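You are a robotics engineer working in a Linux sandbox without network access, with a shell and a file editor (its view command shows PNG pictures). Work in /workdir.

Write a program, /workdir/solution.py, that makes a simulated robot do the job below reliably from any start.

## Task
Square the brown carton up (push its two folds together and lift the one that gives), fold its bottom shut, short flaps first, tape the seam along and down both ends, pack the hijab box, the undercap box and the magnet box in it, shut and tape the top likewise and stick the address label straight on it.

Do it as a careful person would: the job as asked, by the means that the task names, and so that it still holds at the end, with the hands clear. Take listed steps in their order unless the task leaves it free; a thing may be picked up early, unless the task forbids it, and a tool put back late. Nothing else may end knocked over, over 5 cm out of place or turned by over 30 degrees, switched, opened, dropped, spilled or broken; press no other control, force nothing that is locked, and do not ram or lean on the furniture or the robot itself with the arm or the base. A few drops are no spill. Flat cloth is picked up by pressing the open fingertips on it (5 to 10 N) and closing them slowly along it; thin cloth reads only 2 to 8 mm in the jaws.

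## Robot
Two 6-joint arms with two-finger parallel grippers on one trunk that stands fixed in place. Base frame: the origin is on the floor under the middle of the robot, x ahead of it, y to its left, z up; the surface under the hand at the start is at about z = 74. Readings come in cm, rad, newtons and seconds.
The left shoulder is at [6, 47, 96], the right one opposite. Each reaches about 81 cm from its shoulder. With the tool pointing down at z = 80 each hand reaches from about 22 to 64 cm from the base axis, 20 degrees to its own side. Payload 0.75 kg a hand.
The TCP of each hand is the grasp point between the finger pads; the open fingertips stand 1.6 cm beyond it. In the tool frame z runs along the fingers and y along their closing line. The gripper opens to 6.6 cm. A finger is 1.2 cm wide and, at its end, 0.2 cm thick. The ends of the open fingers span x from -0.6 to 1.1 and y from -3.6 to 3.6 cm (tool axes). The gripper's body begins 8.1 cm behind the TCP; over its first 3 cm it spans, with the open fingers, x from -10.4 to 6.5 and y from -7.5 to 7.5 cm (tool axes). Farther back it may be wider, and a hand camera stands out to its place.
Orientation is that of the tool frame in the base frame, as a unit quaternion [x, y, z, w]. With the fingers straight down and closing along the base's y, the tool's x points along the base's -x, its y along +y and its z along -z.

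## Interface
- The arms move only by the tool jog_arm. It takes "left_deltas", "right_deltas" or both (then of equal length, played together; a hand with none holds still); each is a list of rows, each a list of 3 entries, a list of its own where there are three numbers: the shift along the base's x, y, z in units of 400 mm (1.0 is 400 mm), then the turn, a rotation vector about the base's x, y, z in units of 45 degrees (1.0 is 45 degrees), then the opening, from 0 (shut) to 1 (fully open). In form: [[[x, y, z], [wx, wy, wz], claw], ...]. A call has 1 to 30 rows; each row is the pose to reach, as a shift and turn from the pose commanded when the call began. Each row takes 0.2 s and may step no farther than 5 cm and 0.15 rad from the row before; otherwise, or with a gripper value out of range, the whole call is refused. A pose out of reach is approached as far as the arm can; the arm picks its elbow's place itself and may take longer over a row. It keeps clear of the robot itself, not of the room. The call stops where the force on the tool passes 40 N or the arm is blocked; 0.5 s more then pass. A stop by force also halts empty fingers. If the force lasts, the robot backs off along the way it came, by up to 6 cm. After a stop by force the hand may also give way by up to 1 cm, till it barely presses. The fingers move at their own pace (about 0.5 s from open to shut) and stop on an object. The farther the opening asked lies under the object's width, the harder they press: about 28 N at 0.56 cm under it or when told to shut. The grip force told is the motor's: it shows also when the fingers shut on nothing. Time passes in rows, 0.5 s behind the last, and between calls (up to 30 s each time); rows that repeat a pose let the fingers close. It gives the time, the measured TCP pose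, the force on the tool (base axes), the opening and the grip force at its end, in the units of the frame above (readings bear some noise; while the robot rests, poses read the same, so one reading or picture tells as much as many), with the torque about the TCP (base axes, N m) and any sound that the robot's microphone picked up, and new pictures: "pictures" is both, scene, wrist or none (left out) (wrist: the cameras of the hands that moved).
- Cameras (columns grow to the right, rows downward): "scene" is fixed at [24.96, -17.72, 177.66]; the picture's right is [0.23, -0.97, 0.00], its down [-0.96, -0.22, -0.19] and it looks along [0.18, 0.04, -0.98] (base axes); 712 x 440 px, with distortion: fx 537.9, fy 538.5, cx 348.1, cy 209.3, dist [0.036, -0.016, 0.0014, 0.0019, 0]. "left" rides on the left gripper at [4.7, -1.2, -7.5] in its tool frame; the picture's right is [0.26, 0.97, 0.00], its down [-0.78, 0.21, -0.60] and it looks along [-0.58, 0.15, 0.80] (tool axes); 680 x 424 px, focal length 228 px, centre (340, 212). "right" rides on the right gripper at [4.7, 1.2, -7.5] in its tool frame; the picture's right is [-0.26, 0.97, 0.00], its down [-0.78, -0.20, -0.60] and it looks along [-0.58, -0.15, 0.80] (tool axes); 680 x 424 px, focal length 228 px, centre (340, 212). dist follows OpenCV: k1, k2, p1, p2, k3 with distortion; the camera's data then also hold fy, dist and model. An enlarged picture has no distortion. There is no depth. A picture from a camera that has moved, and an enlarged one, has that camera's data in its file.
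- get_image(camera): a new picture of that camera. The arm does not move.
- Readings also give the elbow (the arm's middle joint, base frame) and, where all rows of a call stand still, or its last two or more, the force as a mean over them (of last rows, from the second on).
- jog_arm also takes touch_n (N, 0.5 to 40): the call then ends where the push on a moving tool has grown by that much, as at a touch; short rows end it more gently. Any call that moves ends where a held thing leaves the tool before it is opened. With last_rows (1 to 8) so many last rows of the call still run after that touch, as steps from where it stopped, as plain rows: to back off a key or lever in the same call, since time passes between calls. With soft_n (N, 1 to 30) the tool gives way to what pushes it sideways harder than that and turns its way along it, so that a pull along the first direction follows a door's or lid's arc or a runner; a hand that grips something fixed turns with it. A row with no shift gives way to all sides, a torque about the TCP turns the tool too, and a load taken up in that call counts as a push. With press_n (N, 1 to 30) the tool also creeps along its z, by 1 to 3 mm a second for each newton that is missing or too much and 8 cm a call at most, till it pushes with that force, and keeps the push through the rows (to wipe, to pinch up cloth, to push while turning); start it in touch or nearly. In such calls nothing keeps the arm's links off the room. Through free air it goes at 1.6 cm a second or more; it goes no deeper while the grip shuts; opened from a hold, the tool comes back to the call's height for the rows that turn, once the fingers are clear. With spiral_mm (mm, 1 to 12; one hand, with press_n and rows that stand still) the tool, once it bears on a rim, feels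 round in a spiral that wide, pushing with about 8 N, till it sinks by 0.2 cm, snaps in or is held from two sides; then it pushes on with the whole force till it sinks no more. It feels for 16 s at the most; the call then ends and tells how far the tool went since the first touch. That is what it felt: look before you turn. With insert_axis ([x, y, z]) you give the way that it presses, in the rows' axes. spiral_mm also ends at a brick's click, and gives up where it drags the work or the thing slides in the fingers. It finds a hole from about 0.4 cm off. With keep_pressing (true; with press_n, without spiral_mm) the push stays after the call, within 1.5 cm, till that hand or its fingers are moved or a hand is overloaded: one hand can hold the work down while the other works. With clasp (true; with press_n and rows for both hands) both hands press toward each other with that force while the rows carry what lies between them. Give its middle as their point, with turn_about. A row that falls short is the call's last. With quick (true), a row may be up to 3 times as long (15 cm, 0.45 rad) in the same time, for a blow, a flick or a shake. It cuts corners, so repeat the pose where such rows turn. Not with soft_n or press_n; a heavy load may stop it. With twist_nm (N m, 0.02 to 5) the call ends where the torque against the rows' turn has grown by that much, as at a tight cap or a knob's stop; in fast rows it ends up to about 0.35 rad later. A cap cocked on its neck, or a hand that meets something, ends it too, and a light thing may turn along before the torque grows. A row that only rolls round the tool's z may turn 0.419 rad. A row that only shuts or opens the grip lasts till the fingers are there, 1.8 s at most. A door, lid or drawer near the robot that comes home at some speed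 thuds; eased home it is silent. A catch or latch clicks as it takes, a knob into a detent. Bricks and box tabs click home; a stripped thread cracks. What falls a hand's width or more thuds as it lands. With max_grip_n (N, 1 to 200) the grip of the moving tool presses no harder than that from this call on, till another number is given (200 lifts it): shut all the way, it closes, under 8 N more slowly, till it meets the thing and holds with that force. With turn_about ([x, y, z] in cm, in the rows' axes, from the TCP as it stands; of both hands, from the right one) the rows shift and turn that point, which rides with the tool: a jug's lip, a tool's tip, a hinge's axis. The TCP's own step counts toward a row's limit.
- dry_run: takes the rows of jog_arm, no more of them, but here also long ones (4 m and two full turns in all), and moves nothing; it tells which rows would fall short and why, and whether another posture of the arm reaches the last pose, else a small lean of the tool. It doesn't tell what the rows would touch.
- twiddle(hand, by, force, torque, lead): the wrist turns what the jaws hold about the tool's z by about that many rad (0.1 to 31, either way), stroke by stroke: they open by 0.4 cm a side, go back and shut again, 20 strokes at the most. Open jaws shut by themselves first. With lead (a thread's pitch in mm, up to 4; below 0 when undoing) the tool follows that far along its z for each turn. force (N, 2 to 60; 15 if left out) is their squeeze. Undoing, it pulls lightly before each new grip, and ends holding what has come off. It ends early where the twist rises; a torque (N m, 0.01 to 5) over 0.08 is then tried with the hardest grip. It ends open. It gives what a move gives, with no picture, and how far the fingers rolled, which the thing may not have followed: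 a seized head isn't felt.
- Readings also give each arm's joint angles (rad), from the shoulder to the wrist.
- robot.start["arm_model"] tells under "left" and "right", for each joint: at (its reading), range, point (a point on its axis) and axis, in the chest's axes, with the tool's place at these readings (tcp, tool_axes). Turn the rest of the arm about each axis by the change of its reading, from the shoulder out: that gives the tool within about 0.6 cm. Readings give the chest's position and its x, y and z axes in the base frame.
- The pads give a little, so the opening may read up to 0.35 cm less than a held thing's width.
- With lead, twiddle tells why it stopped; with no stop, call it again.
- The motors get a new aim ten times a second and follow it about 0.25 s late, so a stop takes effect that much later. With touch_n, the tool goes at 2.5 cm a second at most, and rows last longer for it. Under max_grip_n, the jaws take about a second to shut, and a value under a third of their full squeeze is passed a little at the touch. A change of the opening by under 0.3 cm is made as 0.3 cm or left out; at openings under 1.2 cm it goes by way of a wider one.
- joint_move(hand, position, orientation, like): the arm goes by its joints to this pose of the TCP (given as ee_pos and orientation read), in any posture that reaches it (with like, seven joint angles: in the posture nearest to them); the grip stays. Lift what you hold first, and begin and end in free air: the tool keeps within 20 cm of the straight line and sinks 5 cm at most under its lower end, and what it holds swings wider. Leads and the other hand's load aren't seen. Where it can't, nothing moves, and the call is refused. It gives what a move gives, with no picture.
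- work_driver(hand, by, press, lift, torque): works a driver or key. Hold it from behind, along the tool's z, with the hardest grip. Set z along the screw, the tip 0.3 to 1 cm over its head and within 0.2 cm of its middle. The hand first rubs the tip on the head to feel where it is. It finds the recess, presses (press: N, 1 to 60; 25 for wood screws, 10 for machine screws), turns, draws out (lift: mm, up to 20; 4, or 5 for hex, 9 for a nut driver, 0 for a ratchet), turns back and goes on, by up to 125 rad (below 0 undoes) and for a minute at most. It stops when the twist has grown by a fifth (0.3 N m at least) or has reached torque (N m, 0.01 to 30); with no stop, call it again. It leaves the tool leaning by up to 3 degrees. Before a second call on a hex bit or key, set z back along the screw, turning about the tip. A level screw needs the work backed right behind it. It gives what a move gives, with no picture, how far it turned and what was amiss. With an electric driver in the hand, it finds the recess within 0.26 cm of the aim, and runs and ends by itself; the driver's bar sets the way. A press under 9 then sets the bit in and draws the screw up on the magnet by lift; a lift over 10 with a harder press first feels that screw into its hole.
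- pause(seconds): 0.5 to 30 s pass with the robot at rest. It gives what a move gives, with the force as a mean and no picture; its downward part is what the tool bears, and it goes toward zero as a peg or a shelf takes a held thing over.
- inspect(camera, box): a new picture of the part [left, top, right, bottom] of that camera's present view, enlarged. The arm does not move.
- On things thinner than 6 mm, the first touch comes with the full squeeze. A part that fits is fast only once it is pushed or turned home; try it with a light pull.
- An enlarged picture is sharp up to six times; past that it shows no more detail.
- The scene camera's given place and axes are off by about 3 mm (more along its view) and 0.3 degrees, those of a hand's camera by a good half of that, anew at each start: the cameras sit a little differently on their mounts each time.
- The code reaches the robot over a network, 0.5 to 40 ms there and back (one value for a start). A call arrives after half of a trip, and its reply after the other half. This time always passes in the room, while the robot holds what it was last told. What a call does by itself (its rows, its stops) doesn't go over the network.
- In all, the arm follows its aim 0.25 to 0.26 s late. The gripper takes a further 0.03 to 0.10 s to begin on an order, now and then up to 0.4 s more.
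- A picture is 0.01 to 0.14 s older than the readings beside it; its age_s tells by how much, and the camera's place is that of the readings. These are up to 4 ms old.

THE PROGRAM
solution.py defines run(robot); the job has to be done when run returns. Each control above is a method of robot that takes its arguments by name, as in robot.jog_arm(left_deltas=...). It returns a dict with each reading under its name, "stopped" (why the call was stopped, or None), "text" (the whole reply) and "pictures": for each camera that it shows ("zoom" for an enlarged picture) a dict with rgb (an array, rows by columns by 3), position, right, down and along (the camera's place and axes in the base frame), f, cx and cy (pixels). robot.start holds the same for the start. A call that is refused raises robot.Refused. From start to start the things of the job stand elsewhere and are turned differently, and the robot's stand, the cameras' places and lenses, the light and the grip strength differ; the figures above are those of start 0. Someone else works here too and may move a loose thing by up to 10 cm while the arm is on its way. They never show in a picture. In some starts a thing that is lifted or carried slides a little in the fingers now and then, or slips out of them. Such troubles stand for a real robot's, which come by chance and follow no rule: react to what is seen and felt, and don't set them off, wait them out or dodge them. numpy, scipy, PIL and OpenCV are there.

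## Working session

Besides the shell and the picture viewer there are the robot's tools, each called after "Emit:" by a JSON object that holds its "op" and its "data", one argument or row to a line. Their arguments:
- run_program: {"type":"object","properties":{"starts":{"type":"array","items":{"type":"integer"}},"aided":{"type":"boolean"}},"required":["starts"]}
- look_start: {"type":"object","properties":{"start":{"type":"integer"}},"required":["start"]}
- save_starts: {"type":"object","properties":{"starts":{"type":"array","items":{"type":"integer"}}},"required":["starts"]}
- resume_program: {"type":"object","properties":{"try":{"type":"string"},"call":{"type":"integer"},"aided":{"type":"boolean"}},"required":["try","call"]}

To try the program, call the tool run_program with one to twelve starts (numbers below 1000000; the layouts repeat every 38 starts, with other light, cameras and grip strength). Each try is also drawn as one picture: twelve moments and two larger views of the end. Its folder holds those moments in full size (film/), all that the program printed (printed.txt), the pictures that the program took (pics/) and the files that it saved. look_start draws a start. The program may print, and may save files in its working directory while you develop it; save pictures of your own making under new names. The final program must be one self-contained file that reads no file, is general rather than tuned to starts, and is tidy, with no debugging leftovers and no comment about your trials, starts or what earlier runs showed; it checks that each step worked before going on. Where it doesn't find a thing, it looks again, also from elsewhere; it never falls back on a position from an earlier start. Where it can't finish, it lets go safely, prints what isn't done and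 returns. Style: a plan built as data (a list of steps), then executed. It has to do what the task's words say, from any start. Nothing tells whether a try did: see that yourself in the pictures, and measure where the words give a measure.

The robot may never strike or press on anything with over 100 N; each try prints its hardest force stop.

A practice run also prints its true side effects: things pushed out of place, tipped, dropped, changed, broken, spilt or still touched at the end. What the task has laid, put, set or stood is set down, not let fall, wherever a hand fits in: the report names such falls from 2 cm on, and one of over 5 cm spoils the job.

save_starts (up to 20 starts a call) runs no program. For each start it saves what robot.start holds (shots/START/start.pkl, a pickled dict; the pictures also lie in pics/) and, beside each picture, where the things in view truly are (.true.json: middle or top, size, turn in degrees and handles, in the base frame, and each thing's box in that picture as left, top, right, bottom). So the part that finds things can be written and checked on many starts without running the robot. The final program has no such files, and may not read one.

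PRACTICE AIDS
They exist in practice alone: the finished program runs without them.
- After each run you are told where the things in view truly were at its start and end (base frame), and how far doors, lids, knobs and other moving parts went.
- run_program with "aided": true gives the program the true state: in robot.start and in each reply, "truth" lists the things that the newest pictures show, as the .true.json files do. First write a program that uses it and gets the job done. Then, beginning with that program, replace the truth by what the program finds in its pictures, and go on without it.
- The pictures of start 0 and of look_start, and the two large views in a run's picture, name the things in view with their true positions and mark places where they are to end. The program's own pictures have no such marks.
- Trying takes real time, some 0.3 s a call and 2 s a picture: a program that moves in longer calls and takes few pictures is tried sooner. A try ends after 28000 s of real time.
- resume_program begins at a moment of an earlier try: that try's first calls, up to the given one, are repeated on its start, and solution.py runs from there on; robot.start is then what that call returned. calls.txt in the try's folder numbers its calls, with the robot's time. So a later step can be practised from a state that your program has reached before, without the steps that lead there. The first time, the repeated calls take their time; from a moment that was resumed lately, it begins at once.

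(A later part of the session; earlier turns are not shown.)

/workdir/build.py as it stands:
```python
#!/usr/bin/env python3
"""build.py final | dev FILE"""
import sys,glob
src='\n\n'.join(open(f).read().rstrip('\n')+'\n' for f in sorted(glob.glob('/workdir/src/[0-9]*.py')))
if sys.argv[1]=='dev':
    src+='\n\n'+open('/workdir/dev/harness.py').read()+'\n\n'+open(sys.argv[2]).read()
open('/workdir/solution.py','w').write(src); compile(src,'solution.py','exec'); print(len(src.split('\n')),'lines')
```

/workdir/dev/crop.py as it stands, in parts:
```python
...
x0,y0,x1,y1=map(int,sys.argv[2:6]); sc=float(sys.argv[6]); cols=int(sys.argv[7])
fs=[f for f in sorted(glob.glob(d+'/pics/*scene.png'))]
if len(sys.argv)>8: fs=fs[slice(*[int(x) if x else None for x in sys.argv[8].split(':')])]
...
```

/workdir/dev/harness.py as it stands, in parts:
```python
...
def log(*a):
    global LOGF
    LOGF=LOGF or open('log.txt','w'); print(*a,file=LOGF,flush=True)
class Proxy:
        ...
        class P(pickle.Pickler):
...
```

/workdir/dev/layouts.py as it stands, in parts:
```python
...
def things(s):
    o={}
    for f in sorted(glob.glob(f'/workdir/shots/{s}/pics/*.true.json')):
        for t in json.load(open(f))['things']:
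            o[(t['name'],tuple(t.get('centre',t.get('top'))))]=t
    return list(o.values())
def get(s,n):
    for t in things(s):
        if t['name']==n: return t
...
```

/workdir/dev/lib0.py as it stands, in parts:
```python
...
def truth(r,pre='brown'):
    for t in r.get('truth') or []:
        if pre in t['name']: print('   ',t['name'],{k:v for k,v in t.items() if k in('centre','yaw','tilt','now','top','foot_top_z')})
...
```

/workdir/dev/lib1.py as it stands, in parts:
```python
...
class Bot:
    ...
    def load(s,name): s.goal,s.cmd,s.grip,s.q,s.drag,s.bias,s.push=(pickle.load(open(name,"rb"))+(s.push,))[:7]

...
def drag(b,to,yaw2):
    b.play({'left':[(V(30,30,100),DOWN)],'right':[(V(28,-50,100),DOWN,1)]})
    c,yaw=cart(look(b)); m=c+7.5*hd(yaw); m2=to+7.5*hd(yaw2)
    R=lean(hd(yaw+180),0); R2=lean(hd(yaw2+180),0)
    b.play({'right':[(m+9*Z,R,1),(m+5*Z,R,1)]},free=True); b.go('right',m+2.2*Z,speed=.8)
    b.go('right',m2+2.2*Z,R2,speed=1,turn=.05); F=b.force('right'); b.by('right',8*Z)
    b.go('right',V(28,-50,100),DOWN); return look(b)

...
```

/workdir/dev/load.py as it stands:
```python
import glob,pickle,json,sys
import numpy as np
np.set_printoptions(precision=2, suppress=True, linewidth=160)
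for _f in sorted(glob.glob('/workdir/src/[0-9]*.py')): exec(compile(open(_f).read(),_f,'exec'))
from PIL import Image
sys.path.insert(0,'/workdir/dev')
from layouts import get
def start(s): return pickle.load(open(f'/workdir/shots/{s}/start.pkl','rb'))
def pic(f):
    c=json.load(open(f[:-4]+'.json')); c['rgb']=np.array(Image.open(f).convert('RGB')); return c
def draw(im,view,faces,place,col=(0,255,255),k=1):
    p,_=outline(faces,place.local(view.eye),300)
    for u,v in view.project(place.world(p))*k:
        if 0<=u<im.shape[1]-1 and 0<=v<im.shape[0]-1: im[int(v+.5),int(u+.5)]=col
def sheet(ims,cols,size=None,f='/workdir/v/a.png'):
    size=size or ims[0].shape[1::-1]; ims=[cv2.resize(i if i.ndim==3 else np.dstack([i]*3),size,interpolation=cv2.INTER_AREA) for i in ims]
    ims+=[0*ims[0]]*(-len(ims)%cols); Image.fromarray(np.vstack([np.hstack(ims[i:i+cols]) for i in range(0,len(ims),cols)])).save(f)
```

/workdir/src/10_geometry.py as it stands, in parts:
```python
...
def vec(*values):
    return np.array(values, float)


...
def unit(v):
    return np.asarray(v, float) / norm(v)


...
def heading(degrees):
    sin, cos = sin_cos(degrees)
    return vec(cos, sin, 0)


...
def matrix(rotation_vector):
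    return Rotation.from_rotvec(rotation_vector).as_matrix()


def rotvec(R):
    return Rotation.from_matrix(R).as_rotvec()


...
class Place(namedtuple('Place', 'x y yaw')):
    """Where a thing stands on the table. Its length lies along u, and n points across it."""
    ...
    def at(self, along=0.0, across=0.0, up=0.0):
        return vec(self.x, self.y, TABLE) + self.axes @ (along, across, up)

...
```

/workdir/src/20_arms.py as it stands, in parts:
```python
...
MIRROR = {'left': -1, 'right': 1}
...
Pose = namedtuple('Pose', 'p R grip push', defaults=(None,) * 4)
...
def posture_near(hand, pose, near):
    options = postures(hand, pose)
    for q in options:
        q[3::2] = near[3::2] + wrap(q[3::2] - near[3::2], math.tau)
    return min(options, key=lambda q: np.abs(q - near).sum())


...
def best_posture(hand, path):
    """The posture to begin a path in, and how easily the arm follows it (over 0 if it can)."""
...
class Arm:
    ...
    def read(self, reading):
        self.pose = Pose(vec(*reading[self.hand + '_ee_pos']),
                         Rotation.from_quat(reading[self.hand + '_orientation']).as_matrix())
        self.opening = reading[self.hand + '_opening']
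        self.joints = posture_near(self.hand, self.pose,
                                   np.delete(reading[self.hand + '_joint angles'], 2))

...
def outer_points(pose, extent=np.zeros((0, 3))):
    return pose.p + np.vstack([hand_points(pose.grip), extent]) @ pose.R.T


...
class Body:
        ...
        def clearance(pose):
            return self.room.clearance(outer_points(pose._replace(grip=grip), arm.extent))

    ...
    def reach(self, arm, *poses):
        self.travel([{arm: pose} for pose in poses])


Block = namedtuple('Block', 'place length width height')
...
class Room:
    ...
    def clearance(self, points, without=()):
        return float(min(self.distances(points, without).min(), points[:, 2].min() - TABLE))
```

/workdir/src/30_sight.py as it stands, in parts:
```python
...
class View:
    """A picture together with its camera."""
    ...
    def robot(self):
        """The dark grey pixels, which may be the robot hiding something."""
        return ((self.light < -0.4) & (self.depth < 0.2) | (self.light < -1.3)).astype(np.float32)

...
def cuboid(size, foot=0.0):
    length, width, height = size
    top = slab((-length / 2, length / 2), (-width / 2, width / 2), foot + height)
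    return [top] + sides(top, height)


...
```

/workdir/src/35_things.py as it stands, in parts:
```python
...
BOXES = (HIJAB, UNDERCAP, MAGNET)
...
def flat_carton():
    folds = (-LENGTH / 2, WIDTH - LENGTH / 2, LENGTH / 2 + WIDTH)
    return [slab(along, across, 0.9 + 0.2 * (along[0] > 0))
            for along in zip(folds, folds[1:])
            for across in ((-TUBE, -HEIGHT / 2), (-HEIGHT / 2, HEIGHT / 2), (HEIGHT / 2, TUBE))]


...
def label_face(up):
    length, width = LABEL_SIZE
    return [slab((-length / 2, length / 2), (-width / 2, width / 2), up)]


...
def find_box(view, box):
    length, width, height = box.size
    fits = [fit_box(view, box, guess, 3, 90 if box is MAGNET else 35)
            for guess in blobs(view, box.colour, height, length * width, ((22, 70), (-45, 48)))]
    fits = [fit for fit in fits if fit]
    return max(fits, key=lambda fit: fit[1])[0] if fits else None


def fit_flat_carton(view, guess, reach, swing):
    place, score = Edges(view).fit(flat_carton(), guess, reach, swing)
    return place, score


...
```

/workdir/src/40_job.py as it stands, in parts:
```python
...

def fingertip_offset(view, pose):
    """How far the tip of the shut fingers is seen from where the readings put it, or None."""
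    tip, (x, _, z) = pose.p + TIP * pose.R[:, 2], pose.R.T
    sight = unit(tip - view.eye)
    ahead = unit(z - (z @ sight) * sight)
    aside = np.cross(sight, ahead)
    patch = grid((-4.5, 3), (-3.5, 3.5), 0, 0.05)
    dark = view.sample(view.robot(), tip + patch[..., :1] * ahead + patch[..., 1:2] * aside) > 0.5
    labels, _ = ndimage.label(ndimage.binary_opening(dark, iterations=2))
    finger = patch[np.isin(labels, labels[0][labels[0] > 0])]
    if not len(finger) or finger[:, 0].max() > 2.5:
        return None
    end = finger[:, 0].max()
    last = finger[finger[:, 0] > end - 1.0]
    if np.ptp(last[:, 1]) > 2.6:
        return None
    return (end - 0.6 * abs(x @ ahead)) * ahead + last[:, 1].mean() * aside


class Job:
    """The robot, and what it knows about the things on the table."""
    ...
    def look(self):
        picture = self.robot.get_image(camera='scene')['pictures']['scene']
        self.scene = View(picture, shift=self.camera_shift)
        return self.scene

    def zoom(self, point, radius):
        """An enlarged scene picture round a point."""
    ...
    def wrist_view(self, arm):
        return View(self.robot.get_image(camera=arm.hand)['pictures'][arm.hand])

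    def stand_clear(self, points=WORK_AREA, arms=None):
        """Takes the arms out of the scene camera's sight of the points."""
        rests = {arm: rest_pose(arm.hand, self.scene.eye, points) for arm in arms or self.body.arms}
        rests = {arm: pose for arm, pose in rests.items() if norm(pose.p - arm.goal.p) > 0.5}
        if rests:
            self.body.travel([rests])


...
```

Emit:
{"op": "run_program", "data": {
  "starts": [6,12,15,26,8,32],
  "aided": true
}}

```text
start 6: the program ran to its end; ended at 32 s after 14 calls; force stops 0; side effects: none; picture: runs/067_start6/film.png
truly, at the start (base frame, cm): brown carton middle [44.1, -18.1, 74.2], turned -94.0 degrees; hijab box middle [41.7, 1.1, 75.9], turned 2.0 degrees; brown carton inside top [39.6, -17.8, 81.8], turned -94.0 degrees; undercap box middle [35.1, 8.3, 75.7], turned 3.0 degrees; magnet box middle [36.0, 23.7, 75.3], turned -159.0 degrees; address label middle [51.5, 20.5, 81.5], turned -80.0 degrees; brown carton back wall middle [42.9, -33.1, 75.1], turned to 178.0 degrees (shut 90.0, open 0.0); brown carton back top flap middle [51.8, -33.8, 75.1], turned to 0.0 degrees (shut 90.0, open 0.0); brown carton right wall middle [42.7, -36.6, 74.4], turned to 2.0 degrees (shut 90.0, open 0.0); brown carton back bottom flap middle [34.1, -32.4, 75.1], turned to 0.0 degrees (shut 90.0, open 0.0); brown carton right top flap middle [51.1, -37.2, 74.4], turned to -0.0 degrees (shut 90.0, open 0.0); brown carton front top flap middle [52.9, -18.8, 74.2], turned to 0.0 degrees (shut 90.0, open 0.0); brown carton left wall middle [44.3, -14.6, 74.8], turned to 2.0 degrees (shut 90.0, open 0.0); brown carton left top flap middle [52.8, -15.3, 74.8], turned to 0.0 degrees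 (shut 90.0, open 0.0); brown carton right bottom flap middle [34.2, -36.0, 74.4], turned to -0.0 degrees (shut 90.0, open 0.0); brown carton front bottom flap middle [35.2, -17.5, 74.2], turned to 0.0 degrees (shut 90.0, open 0.0)
truly, at the end (base frame, cm): brown carton middle [44.1, -18.1, 74.2], turned -94.0 degrees; hijab box middle [41.7, 1.1, 75.9], turned 2.0 degrees; brown carton inside top [39.6, -17.8, 81.8], turned -94.0 degrees; undercap box middle [35.1, 8.3, 75.7], turned 3.0 degrees; magnet box middle [36.0, 23.7, 75.3], turned -159.0 degrees; address label middle [51.5, 20.5, 81.5], turned -80.0 degrees; rung bracket middle [32.5, 30.5, 76.1], turned -94.0 degrees; rung bracket middle [38.3, 30.5, 76.1], turned -90.0 degrees; rung bracket middle [44.1, 30.5, 76.1], turned -86.0 degrees; rung middle [46.5, 35.7, 75.9], turned 0.0 degrees; rung middle [46.5, 40.5, 75.9], turned 0.0 degrees; rung middle [46.5, 45.3, 75.9], turned 0.0 degrees; rung rest middle [46.5, 40.5, 75.0], turned -90.0 degrees; rung bracket middle [49.9, 30.5, 76.1], turned -94.0 degrees; rung bracket middle [55.7, 30.5, 76.1], turned -90.0 degrees; label feeder middle [54.1, 21.0, 77.7], turned -80.0 degrees
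truly, parts that move: brown carton back wall turns from 90 (shut) to 0 (open) degrees: 178 at the start, 178 to 178 on the way, 178 at the end; brown carton back top flap turns from 90 (shut) to 0 (open) degrees: 0 at the start, 0 to 0 on the way, 0 at the end; brown carton right wall turns from 90 (shut) to 0 (open) degrees: 2 at the start, 2 to 2 on the way, 2 at the end; brown carton back bottom flap turns from 90 (shut) to 0 (open) degrees: 0 at the start, 0 to 0 on the way, 0 at the end; brown carton right top flap turns from 90 (shut) to 0 (open) degrees: -0 at the start, -0 to -0 on the way, -0 at the end; brown carton front top flap turns from 90 (shut) to 0 (open) degrees: 0 at the start, 0 to 0 on the way, 0 at the end; brown carton left wall turns from 90 (shut) to 0 (open) degrees: 2 at the start, 2 to 2 on the way, 2 at the end; brown carton left top flap turns from 90 (shut) to 0 (open) degrees: 0 at the start, 0 to 0 on the way, 0 at the end
[array([-0.26, -0.31, -0.34]), array([-0.85,  1.34,  0.74])] 31.9

start 12: the program ran to its end; ended at 33 s after 15 calls; force stops 0; side effects: none; picture: runs/067_start12/film.png
truly, at the start (base frame, cm): brown carton middle [42.6, -14.0, 74.2], turned -113.0 degrees; hijab box middle [35.5, 9.5, 75.9], turned 24.0 degrees; brown carton inside top [38.6, -12.2, 81.8], turned -113.0 degrees; undercap box middle [36.9, 24.4, 75.7], turned -94.0 degrees; magnet box middle [55.3, 6.1, 75.3], turned -96.0 degrees; address label middle [50.7, 20.2, 81.5], turned -63.0 degrees; brown carton left wall middle [44.0, -10.8, 74.8], turned to 2.0 degrees (shut 90.0, open 0.0); brown carton left bottom flap middle [36.2, -7.4, 74.8], turned to 0.0 degrees (shut 90.0, open 0.0); brown carton front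 bottom flap middle [34.5, -10.5, 74.2], turned to 0.0 degrees (shut 90.0, open 0.0); brown carton left top flap middle [51.8, -14.1, 74.8], turned to 0.0 degrees (shut 90.0, open 0.0); brown carton front top flap middle [50.8, -17.5, 74.2], turned to 0.0 degrees (shut 90.0, open 0.0); brown carton back wall middle [36.7, -27.8, 75.1], turned to 178.0 degrees (shut 90.0, open 0.0); brown carton back bottom flap middle [28.6, -24.3, 75.1], turned to 0.0 degrees (shut 90.0, open 0.0); brown carton back top flap middle [44.9, -31.3, 75.1], turned to 0.0 degrees (shut 90.0, open 0.0); label feeder middle [53.0, 21.4, 77.7], turned -63.0 degrees; rung bracket middle [32.5, 35.5, 76.1], turned -94.0 degrees
truly, at the end (base frame, cm): brown carton middle [42.6, -14.0, 74.2], turned -113.0 degrees; hijab box middle [35.5, 9.5, 75.9], turned 24.0 degrees; brown carton inside top [38.6, -12.2, 81.8], turned -113.0 degrees; undercap box middle [36.9, 24.4, 75.7], turned -94.0 degrees; magnet box middle [55.3, 6.1, 75.3], turned -96.0 degrees; address label middle [50.7, 20.2, 81.5], turned -63.0 degrees; brown carton back wall middle [36.7, -27.8, 75.1], turned to 178.0 degrees (shut 90.0, open 0.0); brown carton back bottom flap middle [28.6, -24.3, 75.1], turned to 0.0 degrees (shut 90.0, open 0.0); brown carton back top flap middle [44.9, -31.3, 75.1], turned to 0.0 degrees (shut 90.0, open 0.0); red tape gun middle [44.3, -48.7, 76.9], turned 3.0 degrees; brown carton front bottom flap middle [34.5, -10.5, 74.2], turned to 0.0 degrees (shut 90.0, open 0.0); brown carton front top flap middle [50.8, -17.5, 74.2], turned to 0.0 degrees (shut 90.0, open 0.0); brown carton left wall middle [44.0, -10.8, 74.8], turned to 2.0 degrees (shut 90.0, open 0.0); brown carton left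 bottom flap middle [36.2, -7.4, 74.8], turned to 0.0 degrees (shut 90.0, open 0.0); rack frame middle [45.5, 72.0, 75.5], turned -90.0 degrees
truly, parts that move: brown carton left wall turns from 90 (shut) to 0 (open) degrees: 2 at the start, 2 to 2 on the way, 2 at the end; brown carton left bottom flap turns from 90 (shut) to 0 (open) degrees: 0 at the start, 0 to 0 on the way, 0 at the end; brown carton front bottom flap turns from 90 (shut) to 0 (open) degrees: 0 at the start, 0 to 0 on the way, 0 at the end; brown carton left top flap turns from 90 (shut) to 0 (open) degrees: 0 at the start, 0 to 0 on the way, 0 at the end; brown carton front top flap turns from 90 (shut) to 0 (open) degrees: 0 at the start, 0 to 0 on the way, 0 at the end; brown carton back wall turns from 90 (shut) to 0 (open) degrees: 178 at the start, 178 to 178 on the way, 178 at the end; brown carton back bottom flap turns from 90 (shut) to 0 (open) degrees: 0 at the start, 0 to 0 on the way, 0 at the end; brown carton back top flap turns from 90 (shut) to 0 (open) degrees: 0 at the start, 0 to 0 on the way, 0 at the end
[array([-0.63,  1.33, -1.88]), array([-2.49,  0.16, -0.74])] 33.1

start 15: the program ran to its end; ended at 26 s after 14 calls; force stops 0; side effects: none; picture: runs/067_start15/film.png
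truly, at the start (base frame, cm): hijab box middle [44.4, 4.9, 75.9], turned 1.0 degrees; brown carton inside top [44.5, -10.5, 81.8], turned -90.0 degrees; undercap box middle [62.8, 6.3, 75.7], turned 146.0 degrees; magnet box middle [48.5, 26.1, 75.3], turned -59.0 degrees; address label middle [61.0, 19.0, 81.5], turned -90.0 degrees; rung bracket middle [37.5, 35.5, 76.1], turned -94.0 degrees; rung bracket middle [43.3, 35.5, 76.1], turned -90.0 degrees; brown carton back bottom flap middle [40.1, -25.5, 75.1], turned to 0.0 degrees (shut 90.0, open 0.0); brown carton front bottom flap middle [40.1, -10.5, 74.2], turned to 0.0 degrees (shut 90.0, open 0.0); rung bracket middle [49.1, 35.5, 76.1], turned -86.0 degrees; brown carton left bottom flap middle [40.5, -7.0, 74.8], turned to 0.0 degrees (shut 90.0, open 0.0); brown carton right bottom flap middle [40.5, -29.0, 74.4], turned to -0.0 degrees (shut 90.0, open 0.0); rung bracket middle [54.9, 35.5, 76.1], turned -94.0 degrees; label feeder middle [63.6, 19.0, 77.7], turned -90.0 degrees; brown carton back wall middle [49.0, -25.5, 75.1], turned to 178.0 degrees (shut 90.0, open 0.0); brown carton left wall middle [49.0, -7.0, 74.8], turned to 2.0 degrees (shut 90.0, open 0.0)
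truly, at the end (base frame, cm): brown carton middle [49.0, -10.5, 74.2], turned -90.0 degrees; hijab box middle [44.4, 4.9, 75.9], turned 1.0 degrees; brown carton inside top [44.5, -10.5, 81.8], turned -90.0 degrees; undercap box middle [62.8, 6.3, 75.7], turned 146.0 degrees; magnet box middle [48.5, 26.1, 75.3], turned -59.0 degrees; address label middle [61.0, 19.0, 81.5], turned -90.0 degrees; rung bracket middle [37.5, 35.5, 76.1], turned -94.0 degrees; rung bracket middle [43.3, 35.5, 76.1], turned -90.0 degrees; brown carton right bottom flap middle [40.5, -29.0, 74.4], turned to -0.0 degrees (shut 90.0, open 0.0); brown carton back bottom flap middle [40.1, -25.5, 75.1], turned to 0.0 degrees (shut 90.0, open 0.0); rung bracket middle [49.1, 35.5, 76.1], turned -86.0 degrees; rung middle [51.5, 40.7, 75.9], turned 0.0 degrees; brown carton right wall middle [49.0, -29.0, 74.4], turned to 2.0 degrees (shut 90.0, open 0.0); rung middle [51.5, 45.5, 75.9], turned 0.0 degrees; brown carton back wall middle [49.0, -25.5, 75.1], turned to 178.0 degrees (shut 90.0, open 0.0); rung bracket middle [54.9, 35.5, 76.1], turned -94.0 degrees
truly, parts that move: brown carton back bottom flap turns from 90 (shut) to 0 (open) degrees: 0 at the start, 0 to 0 on the way, 0 at the end; brown carton front bottom flap turns from 90 (shut) to 0 (open) degrees: 0 at the start, 0 to 0 on the way, 0 at the end; brown carton left bottom flap turns from 90 (shut) to 0 (open) degrees: 0 at the start, 0 to 0 on the way, 0 at the end; brown carton right bottom flap turns from 90 (shut) to 0 (open) degrees: -0 at the start, -0 to -0 on the way, -0 at the end; brown carton back wall turns from 90 (shut) to 0 (open) degrees: 178 at the start, 178 to 178 on the way, 178 at the end; brown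 carton left wall turns from 90 (shut) to 0 (open) degrees: 2 at the start, 2 to 2 on the way, 2 at the end; brown carton right wall turns from 90 (shut) to 0 (open) degrees: 2 at the start, 2 to 2 on the way, 2 at the end; brown carton right top flap turns from 90 (shut) to 0 (open) degrees: -0 at the start, -0 to -0 on the way, -0 at the end
[array([-0.58,  0.52,  0.36]), array([ 0.24, -1.21, -1.27])] 26.1

start 26: the program ran to its end; ended at 36 s after 18 calls; force stops 0; side effects: none; picture: runs/067_start26/film.png
truly, at the start (base frame, cm): brown carton middle [49.2, -7.9, 74.2], turned -80.0 degrees; hijab box middle [61.2, 10.6, 75.9], turned -174.0 degrees; brown carton inside top [44.8, -8.7, 81.8], turned -80.0 degrees; undercap box middle [44.5, 12.5, 75.7], turned -58.0 degrees; magnet box middle [48.4, 27.4, 75.3], turned 30.0 degrees; address label middle [63.2, 29.5, 81.5], turned -126.0 degrees; brown carton back bottom flap middle [43.1, -24.2, 75.1], turned to 0.0 degrees (shut 90.0, open 0.0); brown carton front bottom flap middle [40.4, -9.5, 74.2], turned to 0.0 degrees (shut 90.0, open 0.0); brown carton left bottom flap middle [40.2, -6.0, 74.8], turned to 0.0 degrees (shut 90.0, open 0.0); brown carton back wall middle [51.8, -22.7, 75.1], turned to 178.0 degrees (shut 90.0, open 0.0); brown carton left wall middle [48.6, -4.4, 74.8], turned to 2.0 degrees (shut 90.0, open 0.0); brown carton back top flap middle [60.6, -21.1, 75.1], turned to 0.0 degrees (shut 90.0, open 0.0); brown carton front top flap middle [57.9, -6.3, 74.2], turned to 0.0 degrees (shut 90.0, open 0.0); brown carton left top flap middle [56.9, -2.9, 74.8], turned to 0.0 degrees (shut 90.0, open 0.0); red tape gun middle [55.2, -40.5, 76.9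], turned 15.0 degrees; rung bracket middle [42.5, 40.5, 76.1], turned -94.0 degrees
truly, at the end (base frame, cm): brown carton middle [49.2, -7.9, 74.2], turned -80.0 degrees; hijab box middle [61.2, 10.6, 75.9], turned -174.0 degrees; brown carton inside top [44.8, -8.7, 81.8], turned -80.0 degrees; undercap box middle [44.5, 12.5, 75.7], turned -58.0 degrees; magnet box middle [48.4, 27.4, 75.3], turned 30.0 degrees; address label middle [63.2, 29.5, 81.5], turned -126.0 degrees; rung bracket middle [42.5, 40.5, 76.1], turned -94.0 degrees; rung bracket middle [48.3, 40.5, 76.1], turned -90.0 degrees; rung bracket middle [54.1, 40.5, 76.1], turned -86.0 degrees; rung middle [56.5, 45.7, 75.9], turned 0.0 degrees; rung middle [56.5, 50.5, 75.9], turned 0.0 degrees; rung bracket middle [59.9, 40.5, 76.1], turned -94.0 degrees
truly, parts that move: brown carton back bottom flap turns from 90 (shut) to 0 (open) degrees: 0 at the start, 0 to 0 on the way, 0 at the end; brown carton front bottom flap turns from 90 (shut) to 0 (open) degrees: 0 at the start, 0 to 0 on the way, 0 at the end; brown carton left bottom flap turns from 90 (shut) to 0 (open) degrees: 0 at the start, 0 to 0 on the way, 0 at the end; brown carton back wall turns from 90 (shut) to 0 (open) degrees: 178 at the start, 178 to 178 on the way, 178 at the end; brown carton left wall turns from 90 (shut) to 0 (open) degrees: 2 at the start, 2 to 2 on the way, 2 at the end; brown carton back top flap turns from 90 (shut) to 0 (open) degrees: 0 at the start, 0 to 0 on the way, 0 at the end; brown carton front top flap turns from 90 (shut) to 0 (open) degrees: 0 at the start, 0 to 0 on the way, 0 at the end; brown carton left top flap turns from 90 (shut) to 0 (open) degrees: 0 at the start, 0 to 0 on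 the way, 0 at the end
[array([-0.16,  0.95,  0.17]), array([-1.45,  0.94,  0.09])] 35.9

start 8: the program ran to its end; ended at 30 s after 14 calls; force stops 0; side effects: none; picture: runs/067_start8/film.png
truly, at the start (base frame, cm): brown carton middle [45.7, -12.1, 74.2], turned -109.0 degrees; hijab box middle [36.2, 6.3, 75.9], turned 5.0 degrees; brown carton inside top [41.5, -10.6, 81.8], turned -109.0 degrees; undercap box middle [42.3, 20.5, 75.7], turned 155.0 degrees; magnet box middle [31.2, 25.1, 75.3], turned -58.0 degrees; address label middle [57.9, 20.6, 81.5], turned -95.0 degrees; brown carton left bottom flap middle [38.8, -6.0, 74.8], turned to 0.0 degrees (shut 90.0, open 0.0); brown carton front bottom flap middle [37.3, -9.2, 74.2], turned to 0.0 degrees (shut 90.0, open 0.0); brown carton left wall middle [46.9, -8.8, 74.8], turned to 2.0 degrees (shut 90.0, open 0.0); brown carton back bottom flap middle [32.4, -23.3, 75.1], turned to 0.0 degrees (shut 90.0, open 0.0); brown carton back wall middle [40.8, -26.2, 75.1], turned to 178.0 degrees (shut 90.0, open 0.0); rung bracket middle [38.3, 35.5, 76.1], turned -90.0 degrees; brown carton left top flap middle [54.9, -11.5, 74.8], turned to 0.0 degrees (shut 90.0, open 0.0); rung bracket middle [32.5, 35.5, 76.1], turned -94.0 degrees; brown carton front top flap middle [54.1, -15.0, 74.2], turned to 0.0 degrees (shut 90.0, open 0.0); rung bracket middle [44.1, 35.5, 76.1], turned -86.0 degrees
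truly, at the end (base frame, cm): brown carton middle [45.7, -12.1, 74.2], turned -109.0 degrees; hijab box middle [36.2, 6.3, 75.9], turned 5.0 degrees; brown carton inside top [41.5, -10.6, 81.8], turned -109.0 degrees; undercap box middle [42.3, 20.5, 75.7], turned 155.0 degrees; magnet box middle [31.2, 25.1, 75.3], turned -58.0 degrees; address label middle [57.9, 20.6, 81.5], turned -95.0 degrees; rung bracket middle [32.5, 35.5, 76.1], turned -94.0 degrees; rung bracket middle [38.3, 35.5, 76.1], turned -90.0 degrees; rung bracket middle [44.1, 35.5, 76.1], turned -86.0 degrees; rung middle [46.5, 40.7, 75.9], turned 0.0 degrees; rung middle [46.5, 45.5, 75.9], turned 0.0 degrees; rung bracket middle [49.9, 35.5, 76.1], turned -94.0 degrees; rung rest middle [46.5, 45.5, 75.0], turned -90.0 degrees; rung middle [46.5, 50.3, 75.9], turned 0.0 degrees; rung bracket middle [55.7, 35.5, 76.1], turned -90.0 degrees
truly, parts that move: brown carton left bottom flap turns from 90 (shut) to 0 (open) degrees: 0 at the start, 0 to 0 on the way, 0 at the end; brown carton front bottom flap turns from 90 (shut) to 0 (open) degrees: 0 at the start, 0 to 0 on the way, 0 at the end; brown carton left wall turns from 90 (shut) to 0 (open) degrees: 2 at the start, 2 to 2 on the way, 2 at the end; brown carton back bottom flap turns from 90 (shut) to 0 (open) degrees: 0 at the start, 0 to 0 on the way, 0 at the end; brown carton back wall turns from 90 (shut) to 0 (open) degrees: 178 at the start, 178 to 178 on the way, 178 at the end; brown carton left top flap turns from 90 (shut) to 0 (open) degrees: 0 at the start, 0 to 0 on the way, 0 at the end; brown carton front top flap turns from 90 (shut) to 0 (open) degrees: 0 at the start, 0 to 0 on the way, 0 at the end; brown carton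 back top flap turns from 90 (shut) to 0 (open) degrees: 0 at the start, 0 to 0 on the way, 0 at the end
[array([-0.92,  0.3 , -0.01]), array([-0.87,  0.86,  0.22])] 29.7

start 32: the program ran to its end; ended at 34 s after 18 calls; force stops 0; side effects: none; picture: runs/067_start32/film.png
truly, at the start (base frame, cm): brown carton middle [33.1, -23.1, 74.2], turned -85.0 degrees; hijab box middle [42.7, 3.0, 75.9], turned 176.0 degrees; brown carton inside top [28.6, -23.5, 81.8], turned -85.0 degrees; undercap box middle [36.2, 13.9, 75.7], turned 10.0 degrees; magnet box middle [46.5, 14.6, 75.3], turned -86.0 degrees; address label middle [58.0, 12.1, 81.5], turned -64.0 degrees; brown carton left wall middle [32.8, -19.6, 74.8], turned to 2.0 degrees (shut 90.0, open 0.0); brown carton left top flap middle [41.2, -18.8, 74.8], turned to 0.0 degrees (shut 90.0, open 0.0); brown carton front top flap middle [41.9, -22.3, 74.2], turned to 0.0 degrees (shut 90.0, open 0.0); brown carton left bottom flap middle [24.3, -20.4, 74.8], turned to 0.0 degrees (shut 90.0, open 0.0); brown carton front bottom flap middle [24.2, -23.9, 74.2], turned to 0.0 degrees (shut 90.0, open 0.0); brown carton back wall middle [34.4, -38.0, 75.1], turned to 178.0 degrees (shut 90.0, open 0.0); brown carton back top flap middle [43.3, -37.2, 75.1], turned to 0.0 degrees (shut 90.0, open 0.0); brown carton back bottom flap middle [25.6, -38.8, 75.1], turned to 0.0 degrees (shut 90.0, open 0.0); label feeder middle [60.4, 13.2, 77.7], turned -64.0 degrees; rung bracket middle [32.5, 30.5, 76.1], turned -94.0 degrees
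truly, at the end (base frame, cm): brown carton middle [33.1, -23.1, 74.2], turned -85.0 degrees; hijab box middle [42.7, 3.0, 75.9], turned 176.0 degrees; brown carton inside top [28.6, -23.5, 81.8], turned -85.0 degrees; undercap box middle [36.2, 13.9, 75.7], turned 10.0 degrees; magnet box middle [46.5, 14.6, 75.3], turned -86.0 degrees; address label middle [58.0, 12.1, 81.5], turned -64.0 degrees; rung bracket middle [32.5, 30.5, 76.1], turned -94.0 degrees; rung bracket middle [38.3, 30.5, 76.1], turned -90.0 degrees; brown carton back bottom flap middle [25.6, -38.8, 75.1], turned to 0.0 degrees (shut 90.0, open 0.0); brown carton back wall middle [34.4, -38.0, 75.1], turned to 178.0 degrees (shut 90.0, open 0.0); rung bracket middle [44.1, 30.5, 76.1], turned -86.0 degrees; rung middle [46.5, 35.7, 75.9], turned 0.0 degrees; rung middle [46.5, 40.5, 75.9], turned 0.0 degrees; brown carton back top flap middle [43.3, -37.2, 75.1], turned to 0.0 degrees (shut 90.0, open 0.0); rung middle [46.5, 45.3, 75.9], turned 0.0 degrees; rung rest middle [46.5, 40.5, 75.0], turned -90.0 degrees
truly, parts that move: brown carton left wall turns from 90 (shut) to 0 (open) degrees: 2 at the start, 2 to 2 on the way, 2 at the end; brown carton left top flap turns from 90 (shut) to 0 (open) degrees: 0 at the start, 0 to 0 on the way, 0 at the end; brown carton front top flap turns from 90 (shut) to 0 (open) degrees: 0 at the start, 0 to 0 on the way, 0 at the end; brown carton left bottom flap turns from 90 (shut) to 0 (open) degrees: 0 at the start, 0 to 0 on the way, 0 at the end; brown carton front bottom flap turns from 90 (shut) to 0 (open) degrees: 0 at the start, 0 to 0 on the way, 0 at the end; brown carton back wall turns from 90 (shut) to 0 (open) degrees: 178 at the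 start, 178 to 178 on the way, 178 at the end; brown carton back top flap turns from 90 (shut) to 0 (open) degrees: 0 at the start, 0 to 0 on the way, 0 at the end; brown carton back bottom flap turns from 90 (shut) to 0 (open) degrees: 0 at the start, 0 to 0 on the way, 0 at the end
[array([-1.43,  0.46, -0.18]), array([-0.15,  0.01, -0.01])] 34.4
```

```bash
cd /workdir/dev; ls ../runs/067_start12/pics ../runs/067_start12; cat > t15.py <<'E'
from load import *
ims=[]
for s in (6,12,15,26,8,32):
    d=f'/workdir/runs/067_start{s}'
    for f in sorted(glob.glob(d+'/pics/*zoom.png')): ims.append(pic(f)['rgb'])
sheet(ims,4,(400,249))
E
python t15.py
```

```text
../runs/067_start12:
calls.txt
film
film.png
log.txt
pics
printed.txt
solution.py
state_a.pkl
truth.json

../runs/067_start12/pics:
000_left.json
000_left.png
000_right.json
000_right.png
000_scene.json
000_scene.png
002_scene.json
002_scene.png
007_zoom.json
007_zoom.png
015_zoom.json
015_zoom.png
```

View /workdir/v/a.png

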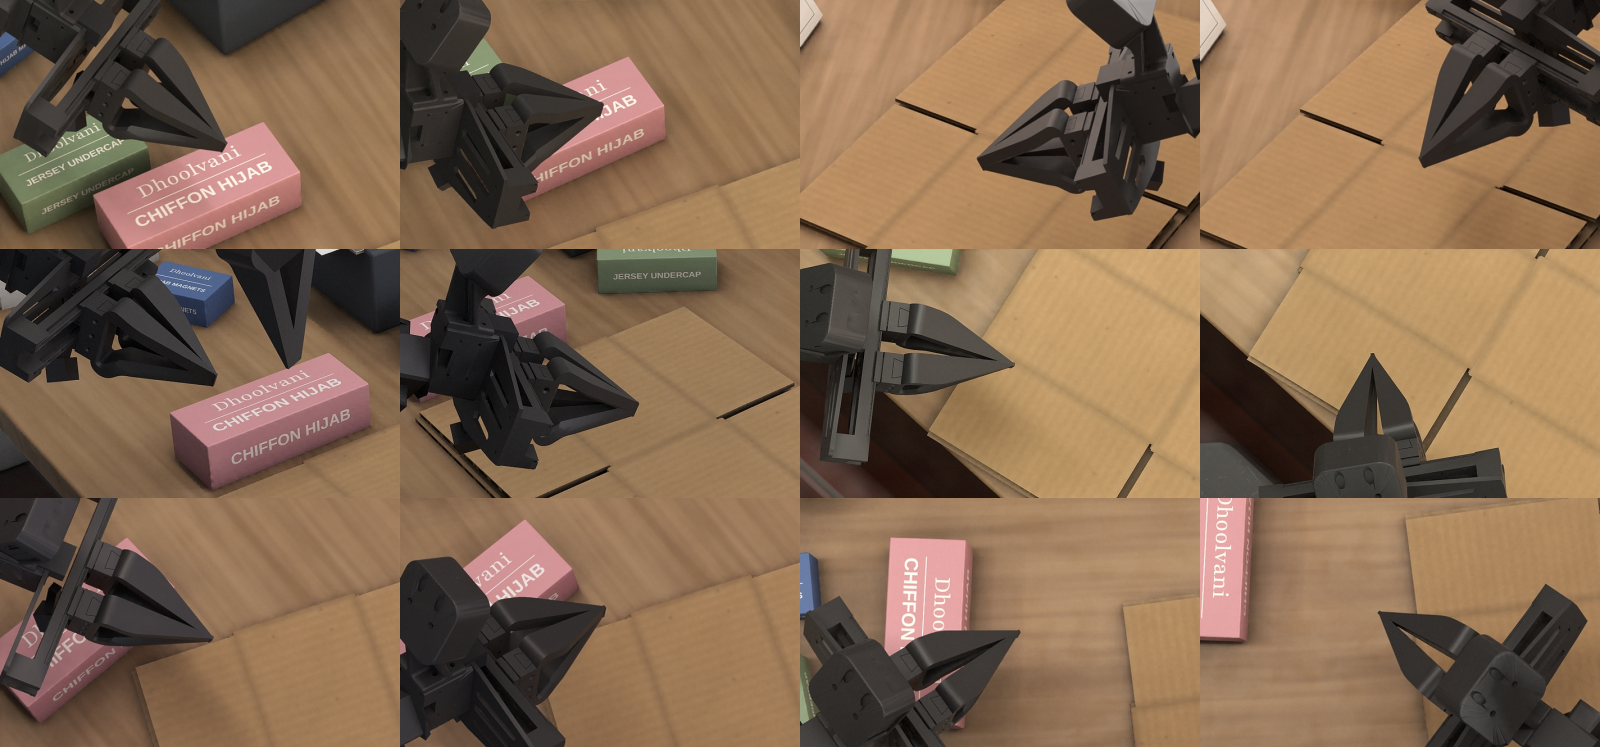

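```bash
cd /workdir/dev; cat > t15.py <<'E'
from load import *
import re
for s in (6,12,15,26,8,32):
    d=f'/workdir/runs/067_start{s}'
    v=View(pic(sorted(glob.glob(d+'/pics/*scene.png'))[1]))
    T={t['name']:t for t in things(s)}; T.update({t['name']:t for t in json.load(open(d+'/truth.json'))})
    es=[]
    for b in BOXES:
        p=find_box(v,b); t=T[b.name]; es.append((p.at()-t['centre'])[:2] if p else None)
    t=T['brown carton']; p,sc=fit_flat_carton(v,Place(40,-15,-90),16,35); es.append((p.at()-t['centre'])[:2])
    offs=eval(open(d+'/printed.txt').read().strip().rsplit(' ',1)[0].replace('array','np.array'))
    sight=unit(vec(42,-3,80)-v.eye)
    flat=[(o-o[2]/sight[2]*sight)[:2] for o in offs]
    print(s,'cam',*es,round(p.yaw-t['yaw'],1),round(sc,2),' tips',*flat,' fk',*[f-np.mean([e for e in es if e is not None],0) for f in flat])
E
sed -i 's/^from layouts import get/from layouts import get,things/' load.py; python t15.py
```

```text
6 cam [-0.16 -0.3 ] [-0.1  -0.02] [-0.01 -0.41] [-0.14 -0.72] -0.5 0.67  tips [-0.36 -0.57] [-0.62  1.91]  fk [-0.26 -0.21] [-0.52  2.27]
12 cam [-0.81  0.33] [-0.93  0.37] [-0.94  0.59] [-1.24  0.53] 0.4 0.61  tips [-1.    3.56] [-2.64  1.04]  fk [-0.02  3.1 ] [-1.66  0.58]Traceback (most recent call last):
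  File "/workdir/dev/t15.py", line 10, in <module>
    t=T['brown carton']; p,sc=fit_flat_carton(v,Place(40,-15,-90),16,35); es.append((p.at()-t['centre'])[:2])
      ~^^^^^^^^^^^^^^^^
KeyError: 'brown carton'
```

```bash
cd /workdir/dev; python - <<'E'
s=open('t15.py').read()
s=s.replace("t=T['brown carton'];","t=T.get('brown carton',dict(centre=[49,-10.5,74],yaw=-90));")
open('t15.py','w').write(s)
E
python t15.py
```

```text
6 cam [-0.16 -0.3 ] [-0.1  -0.02] [-0.01 -0.41] [-0.14 -0.72] -0.5 0.67  tips [-0.36 -0.57] [-0.62  1.91]  fk [-0.26 -0.21] [-0.52  2.27]
12 cam [-0.81  0.33] [-0.93  0.37] [-0.94  0.59] [-1.24  0.53] 0.4 0.61  tips [-1.    3.56] [-2.64  1.04]  fk [-0.02  3.1 ] [-1.66  0.58]
15 cam [0.07 0.91] [ 0.83 -2.33] [0.35 1.63] [-0.01  0.58] 0.2 0.68  tips [-0.33  0.99] [-0.66 -2.88]  fk [-0.64  0.8 ] [-0.97 -3.08]
26 cam [-0.56  0.09] [-0.47  0.31] [-0.3   0.32] [-0.54  0.24] 0.4 0.63  tips [-0.16  0.98] [-1.45  0.96]  fk [0.31 0.74] [-0.98  0.72]
8 cam [-0.68  0.65] [-0.56  0.76] [-0.71  0.81] [-0.66  0.4 ] -0.1 0.65  tips [-0.92  0.3 ] [-0.84  0.94]  fk [-0.27 -0.36] [-0.19  0.29]
32 cam [-0.55  0.95] [-0.29  0.96] [-0.32  1.04] [0.21 0.83] -1.2 0.6  tips [-1.46  0.44] [-0.15  0.01]  fk [-1.22 -0.5 ] [ 0.09 -0.94]
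```

```bash
cd /workdir; python - <<'E'
s=open('src/40_job.py').read()
s=s.replace('''def fingertip_offset(''','''def camera_pose(hand, eye, target, top):
    """The pose that puts a hand's camera at eye, looking at target, its fingers toward top."""
    side = MIRROR[hand]
    right, along = unit((-0.26 * side, 0.97, 0)), unit((-0.58, -0.15 * side, 0.8))
    sight = unit(target - eye)
    across = unit(np.cross(top, sight))
    R = (np.column_stack([across, np.cross(sight, across), sight])
         @ np.array([right, np.cross(along, right), along]))
    R = matrix(rotvec(R))
    return Pose(eye - R @ (4.7, 1.2 * side, -7.5), R)


def fingertip_offset(''')
open('src/40_job.py','w').write(s)
E
cat > dev/r2.py <<'E'
def run(robot):
    job=Job(Proxy(robot)); rng=np.random.default_rng(1)
    job.stand_clear(); job.look(); json.dump(job.robot.truth,open('truth.json','w'))
    c,_=fit_flat_carton(job.scene,Place(40,-15,-90),16,35); data=[]
    job.room.blocks['all']=Block(Place(45,0,0),50,140,8); job.room.blocks['back']=Block(Place(82,0,0),40,140,35)
    for arm in job.body.arms:
        k=0; neg=0
        while k<16:
            tgt=c.at(-6 if arm is job.left else 0)+rng.normal(size=3)*[3,3,0]
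            eye=tgt+rng.uniform(22,34)*unit(Z+heading(rng.uniform(0,360))*rng.uniform(0,1.3))
            pose=camera_pose(arm.hand,eye,tgt,unit(rng.normal(size=3)))._replace(grip=1)
            q,e=best_posture(arm.hand,[pose])
            if e<.05 or job.room.clearance(outer_points(pose))<4: continue
            if k>=13 and q[4]>0.5 and neg<40000: neg+=1; continue
            try: job.body.reach(arm,pose)
            except Trouble as t: log(t); continue
            k+=1; r=job.robot.pause(seconds=.5); arm.read(r); job.wrist_view(arm)
            data.append(dict(hand=arm.hand,call=job.robot.calls,p=arm.pose.p,R=arm.pose.R,q=arm.joints,raw=r[arm.hand+'_joint angles'],drag=arm.drag.copy(),told=posture_near(arm.hand,arm.told,arm.joints)))
        job.stand_clear()
    pickle.dump(data,open('data.pkl','wb'))
E
python build.py dev dev/r2.py
```

```text
1047 lines
```

Emit:
{"op": "run_program", "data": {
  "starts": [15,32],
  "aided": true
}}

```text
start 15: the program ran to its end; ended at 261 s after 135 calls; force stops 0; side effects: none; picture: runs/068_start15/film.png
truly, at the start (base frame, cm): hijab box middle [44.4, 4.9, 75.9], turned 1.0 degrees; brown carton inside top [44.5, -10.5, 81.8], turned -90.0 degrees; undercap box middle [62.8, 6.3, 75.7], turned 146.0 degrees; magnet box middle [48.5, 26.1, 75.3], turned -59.0 degrees; address label middle [61.0, 19.0, 81.5], turned -90.0 degrees; rung bracket middle [37.5, 35.5, 76.1], turned -94.0 degrees; rung bracket middle [43.3, 35.5, 76.1], turned -90.0 degrees; brown carton back bottom flap middle [40.1, -25.5, 75.1], turned to 0.0 degrees (shut 90.0, open 0.0); brown carton front bottom flap middle [40.1, -10.5, 74.2], turned to 0.0 degrees (shut 90.0, open 0.0); rung bracket middle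 [49.1, 35.5, 76.1], turned -86.0 degrees; brown carton left bottom flap middle [40.5, -7.0, 74.8], turned to 0.0 degrees (shut 90.0, open 0.0); brown carton right bottom flap middle [40.5, -29.0, 74.4], turned to -0.0 degrees (shut 90.0, open 0.0); rung bracket middle [54.9, 35.5, 76.1], turned -94.0 degrees; label feeder middle [63.6, 19.0, 77.7], turned -90.0 degrees; brown carton back wall middle [49.0, -25.5, 75.1], turned to 178.0 degrees (shut 90.0, open 0.0); brown carton left wall middle [49.0, -7.0, 74.8], turned to 2.0 degrees (shut 90.0, open 0.0)
truly, at the end (base frame, cm): brown carton middle [49.0, -10.5, 74.2], turned -90.0 degrees; hijab box middle [44.4, 4.9, 75.9], turned 1.0 degrees; brown carton inside top [44.5, -10.5, 81.8], turned -90.0 degrees; undercap box middle [62.8, 6.3, 75.7], turned 146.0 degrees; magnet box middle [48.5, 26.1, 75.3], turned -59.0 degrees; address label middle [61.0, 19.0, 81.5], turned -90.0 degrees; rung bracket middle [37.5, 35.5, 76.1], turned -94.0 degrees; rung bracket middle [43.3, 35.5, 76.1], turned -90.0 degrees; brown carton right bottom flap middle [40.5, -29.0, 74.4], turned to -0.0 degrees (shut 90.0, open 0.0); brown carton back bottom flap middle [40.1, -25.5, 75.1], turned to 0.0 degrees (shut 90.0, open 0.0); rung bracket middle [49.1, 35.5, 76.1], turned -86.0 degrees; rung middle [51.5, 40.7, 75.9], turned 0.0 degrees; brown carton right wall middle [49.0, -29.0, 74.4], turned to 2.0 degrees (shut 90.0, open 0.0); brown carton back wall middle [49.0, -25.5, 75.1], turned to 178.0 degrees (shut 90.0, open 0.0); rung middle [51.5, 45.5, 75.9], turned 0.0 degrees; rung bracket middle [54.9, 35.5, 76.1], turned -94.0 degrees
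truly, parts that move: brown carton back bottom flap turns from 90 (shut) to 0 (open) degrees: 0 at the start, 0 to 0 on the way, 0 at the end; brown carton front bottom flap turns from 90 (shut) to 0 (open) degrees: 0 at the start, 0 to 0 on the way, 0 at the end; brown carton left bottom flap turns from 90 (shut) to 0 (open) degrees: 0 at the start, 0 to 0 on the way, 0 at the end; brown carton right bottom flap turns from 90 (shut) to 0 (open) degrees: -0 at the start, -0 to -0 on the way, -0 at the end; brown carton back wall turns from 90 (shut) to 0 (open) degrees: 178 at the start, 178 to 178 on the way, 178 at the end; brown carton left wall turns from 90 (shut) to 0 (open) degrees: 2 at the start, 2 to 2 on the way, 2 at the end; brown carton right wall turns from 90 (shut) to 0 (open) degrees: 2 at the start, 2 to 2 on the way, 2 at the end; brown carton right top flap turns from 90 (shut) to 0 (open) degrees: -0 at the start, -0 to -0 on the way, -0 at the end

start 32: the program ran to its end; ended at 237 s after 128 calls; force stops 0; side effects: none; picture: runs/068_start32/film.png
truly, at the start (base frame, cm): brown carton middle [33.1, -23.1, 74.2], turned -85.0 degrees; hijab box middle [42.7, 3.0, 75.9], turned 176.0 degrees; brown carton inside top [28.6, -23.5, 81.8], turned -85.0 degrees; undercap box middle [36.2, 13.9, 75.7], turned 10.0 degrees; magnet box middle [46.5, 14.6, 75.3], turned -86.0 degrees; address label middle [58.0, 12.1, 81.5], turned -64.0 degrees; brown carton left wall middle [32.8, -19.6, 74.8], turned to 2.0 degrees (shut 90.0, open 0.0); brown carton left top flap middle [41.2, -18.8, 74.8], turned to 0.0 degrees (shut 90.0, open 0.0); brown carton front top flap middle [41.9, -22.3, 74.2], turned to 0.0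 degrees (shut 90.0, open 0.0); brown carton left bottom flap middle [24.3, -20.4, 74.8], turned to 0.0 degrees (shut 90.0, open 0.0); brown carton front bottom flap middle [24.2, -23.9, 74.2], turned to 0.0 degrees (shut 90.0, open 0.0); brown carton back wall middle [34.4, -38.0, 75.1], turned to 178.0 degrees (shut 90.0, open 0.0); brown carton back top flap middle [43.3, -37.2, 75.1], turned to 0.0 degrees (shut 90.0, open 0.0); brown carton back bottom flap middle [25.6, -38.8, 75.1], turned to 0.0 degrees (shut 90.0, open 0.0); label feeder middle [60.4, 13.2, 77.7], turned -64.0 degrees; rung bracket middle [32.5, 30.5, 76.1], turned -94.0 degrees
truly, at the end (base frame, cm): brown carton middle [33.1, -23.1, 74.2], turned -85.0 degrees; hijab box middle [42.7, 3.0, 75.9], turned 176.0 degrees; brown carton inside top [28.6, -23.5, 81.8], turned -85.0 degrees; undercap box middle [36.2, 13.9, 75.7], turned 10.0 degrees; magnet box middle [46.5, 14.6, 75.3], turned -86.0 degrees; address label middle [58.0, 12.1, 81.5], turned -64.0 degrees; rung bracket middle [32.5, 30.5, 76.1], turned -94.0 degrees; rung bracket middle [38.3, 30.5, 76.1], turned -90.0 degrees; brown carton back bottom flap middle [25.6, -38.8, 75.1], turned to 0.0 degrees (shut 90.0, open 0.0); brown carton back wall middle [34.4, -38.0, 75.1], turned to 178.0 degrees (shut 90.0, open 0.0); rung bracket middle [44.1, 30.5, 76.1], turned -86.0 degrees; rung middle [46.5, 35.7, 75.9], turned 0.0 degrees; rung middle [46.5, 40.5, 75.9], turned 0.0 degrees; rung middle [46.5, 45.3, 75.9], turned 0.0 degrees; brown carton back top flap middle [43.3, -37.2, 75.1], turned to 0.0 degrees (shut 90.0, open 0.0); rung rest middle [46.5, 40.5, 75.0], turned -90.0 degrees
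truly, parts that move: brown carton left wall turns from 90 (shut) to 0 (open) degrees: 2 at the start, 2 to 2 on the way, 2 at the end; brown carton left top flap turns from 90 (shut) to 0 (open) degrees: 0 at the start, 0 to 0 on the way, 0 at the end; brown carton front top flap turns from 90 (shut) to 0 (open) degrees: 0 at the start, 0 to 0 on the way, 0 at the end; brown carton left bottom flap turns from 90 (shut) to 0 (open) degrees: 0 at the start, 0 to 0 on the way, 0 at the end; brown carton front bottom flap turns from 90 (shut) to 0 (open) degrees: 0 at the start, 0 to 0 on the way, 0 at the end; brown carton back wall turns from 90 (shut) to 0 (open) degrees: 178 at the start, 178 to 178 on the way, 178 at the end; brown carton back top flap turns from 90 (shut) to 0 (open) degrees: 0 at the start, 0 to 0 on the way, 0 at the end; brown carton back bottom flap turns from 90 (shut) to 0 (open) degrees: 0 at the start, 0 to 0 on the way, 0 at the end
```

```bash
cd /workdir/dev; cat > t16.py <<'E'
from load import *
def model(s):
    d=f'/workdir/runs/068_start{s}'
    T={t['name']:t for t in things(s)}; T.update(json.load(open(d+'/truth.json')))
    t=T.get('brown carton',dict(centre=[49,-10.5,74],yaw=-90)); P=lambda t,dy=0:Place(*t['centre'][:2],t['yaw']+dy)
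    return [(flat_carton(),P(t))]+[(cuboid(b.size),P(T[b.name])) for b in BOXES]+[(label_face(7.5),P(T['address label'],90))]
if __name__=='__main__':
    s=int(sys.argv[1]); d=f'/workdir/runs/068_start{s}'; ims=[]
    for r in pickle.load(open(d+'/data.pkl','rb'))[int(sys.argv[2])::int(sys.argv[3])]:
        c=pic(f"{d}/pics/{r['call']:03d}_{r['hand']}.png"); v=View(c); im=c['rgb'].copy()
        for f,p in model(s): draw(im,v,f,p)
        ims.append(im)
    sheet(ims,3,(533,332))
E
python t16.py 15 0 4
```

```text
Traceback (most recent call last):
  File "/workdir/dev/t16.py", line 10, in <module>
    c=pic(f"{d}/pics/{r['call']:03d}_{r['hand']}.png"); v=View(c); im=c['rgb'].copy()
  File "/workdir/dev/load.py", line 10, in pic
    c=json.load(open(f[:-4]+'.json')); c['rgb']=np.array(Image.open(f).convert('RGB')); return c
                ~~~~^^^^^^^^^^^^^^^^
FileNotFoundError: [Errno 2] No such file or directory: '/workdir/runs/068_start15/pics/008_left.json'
```

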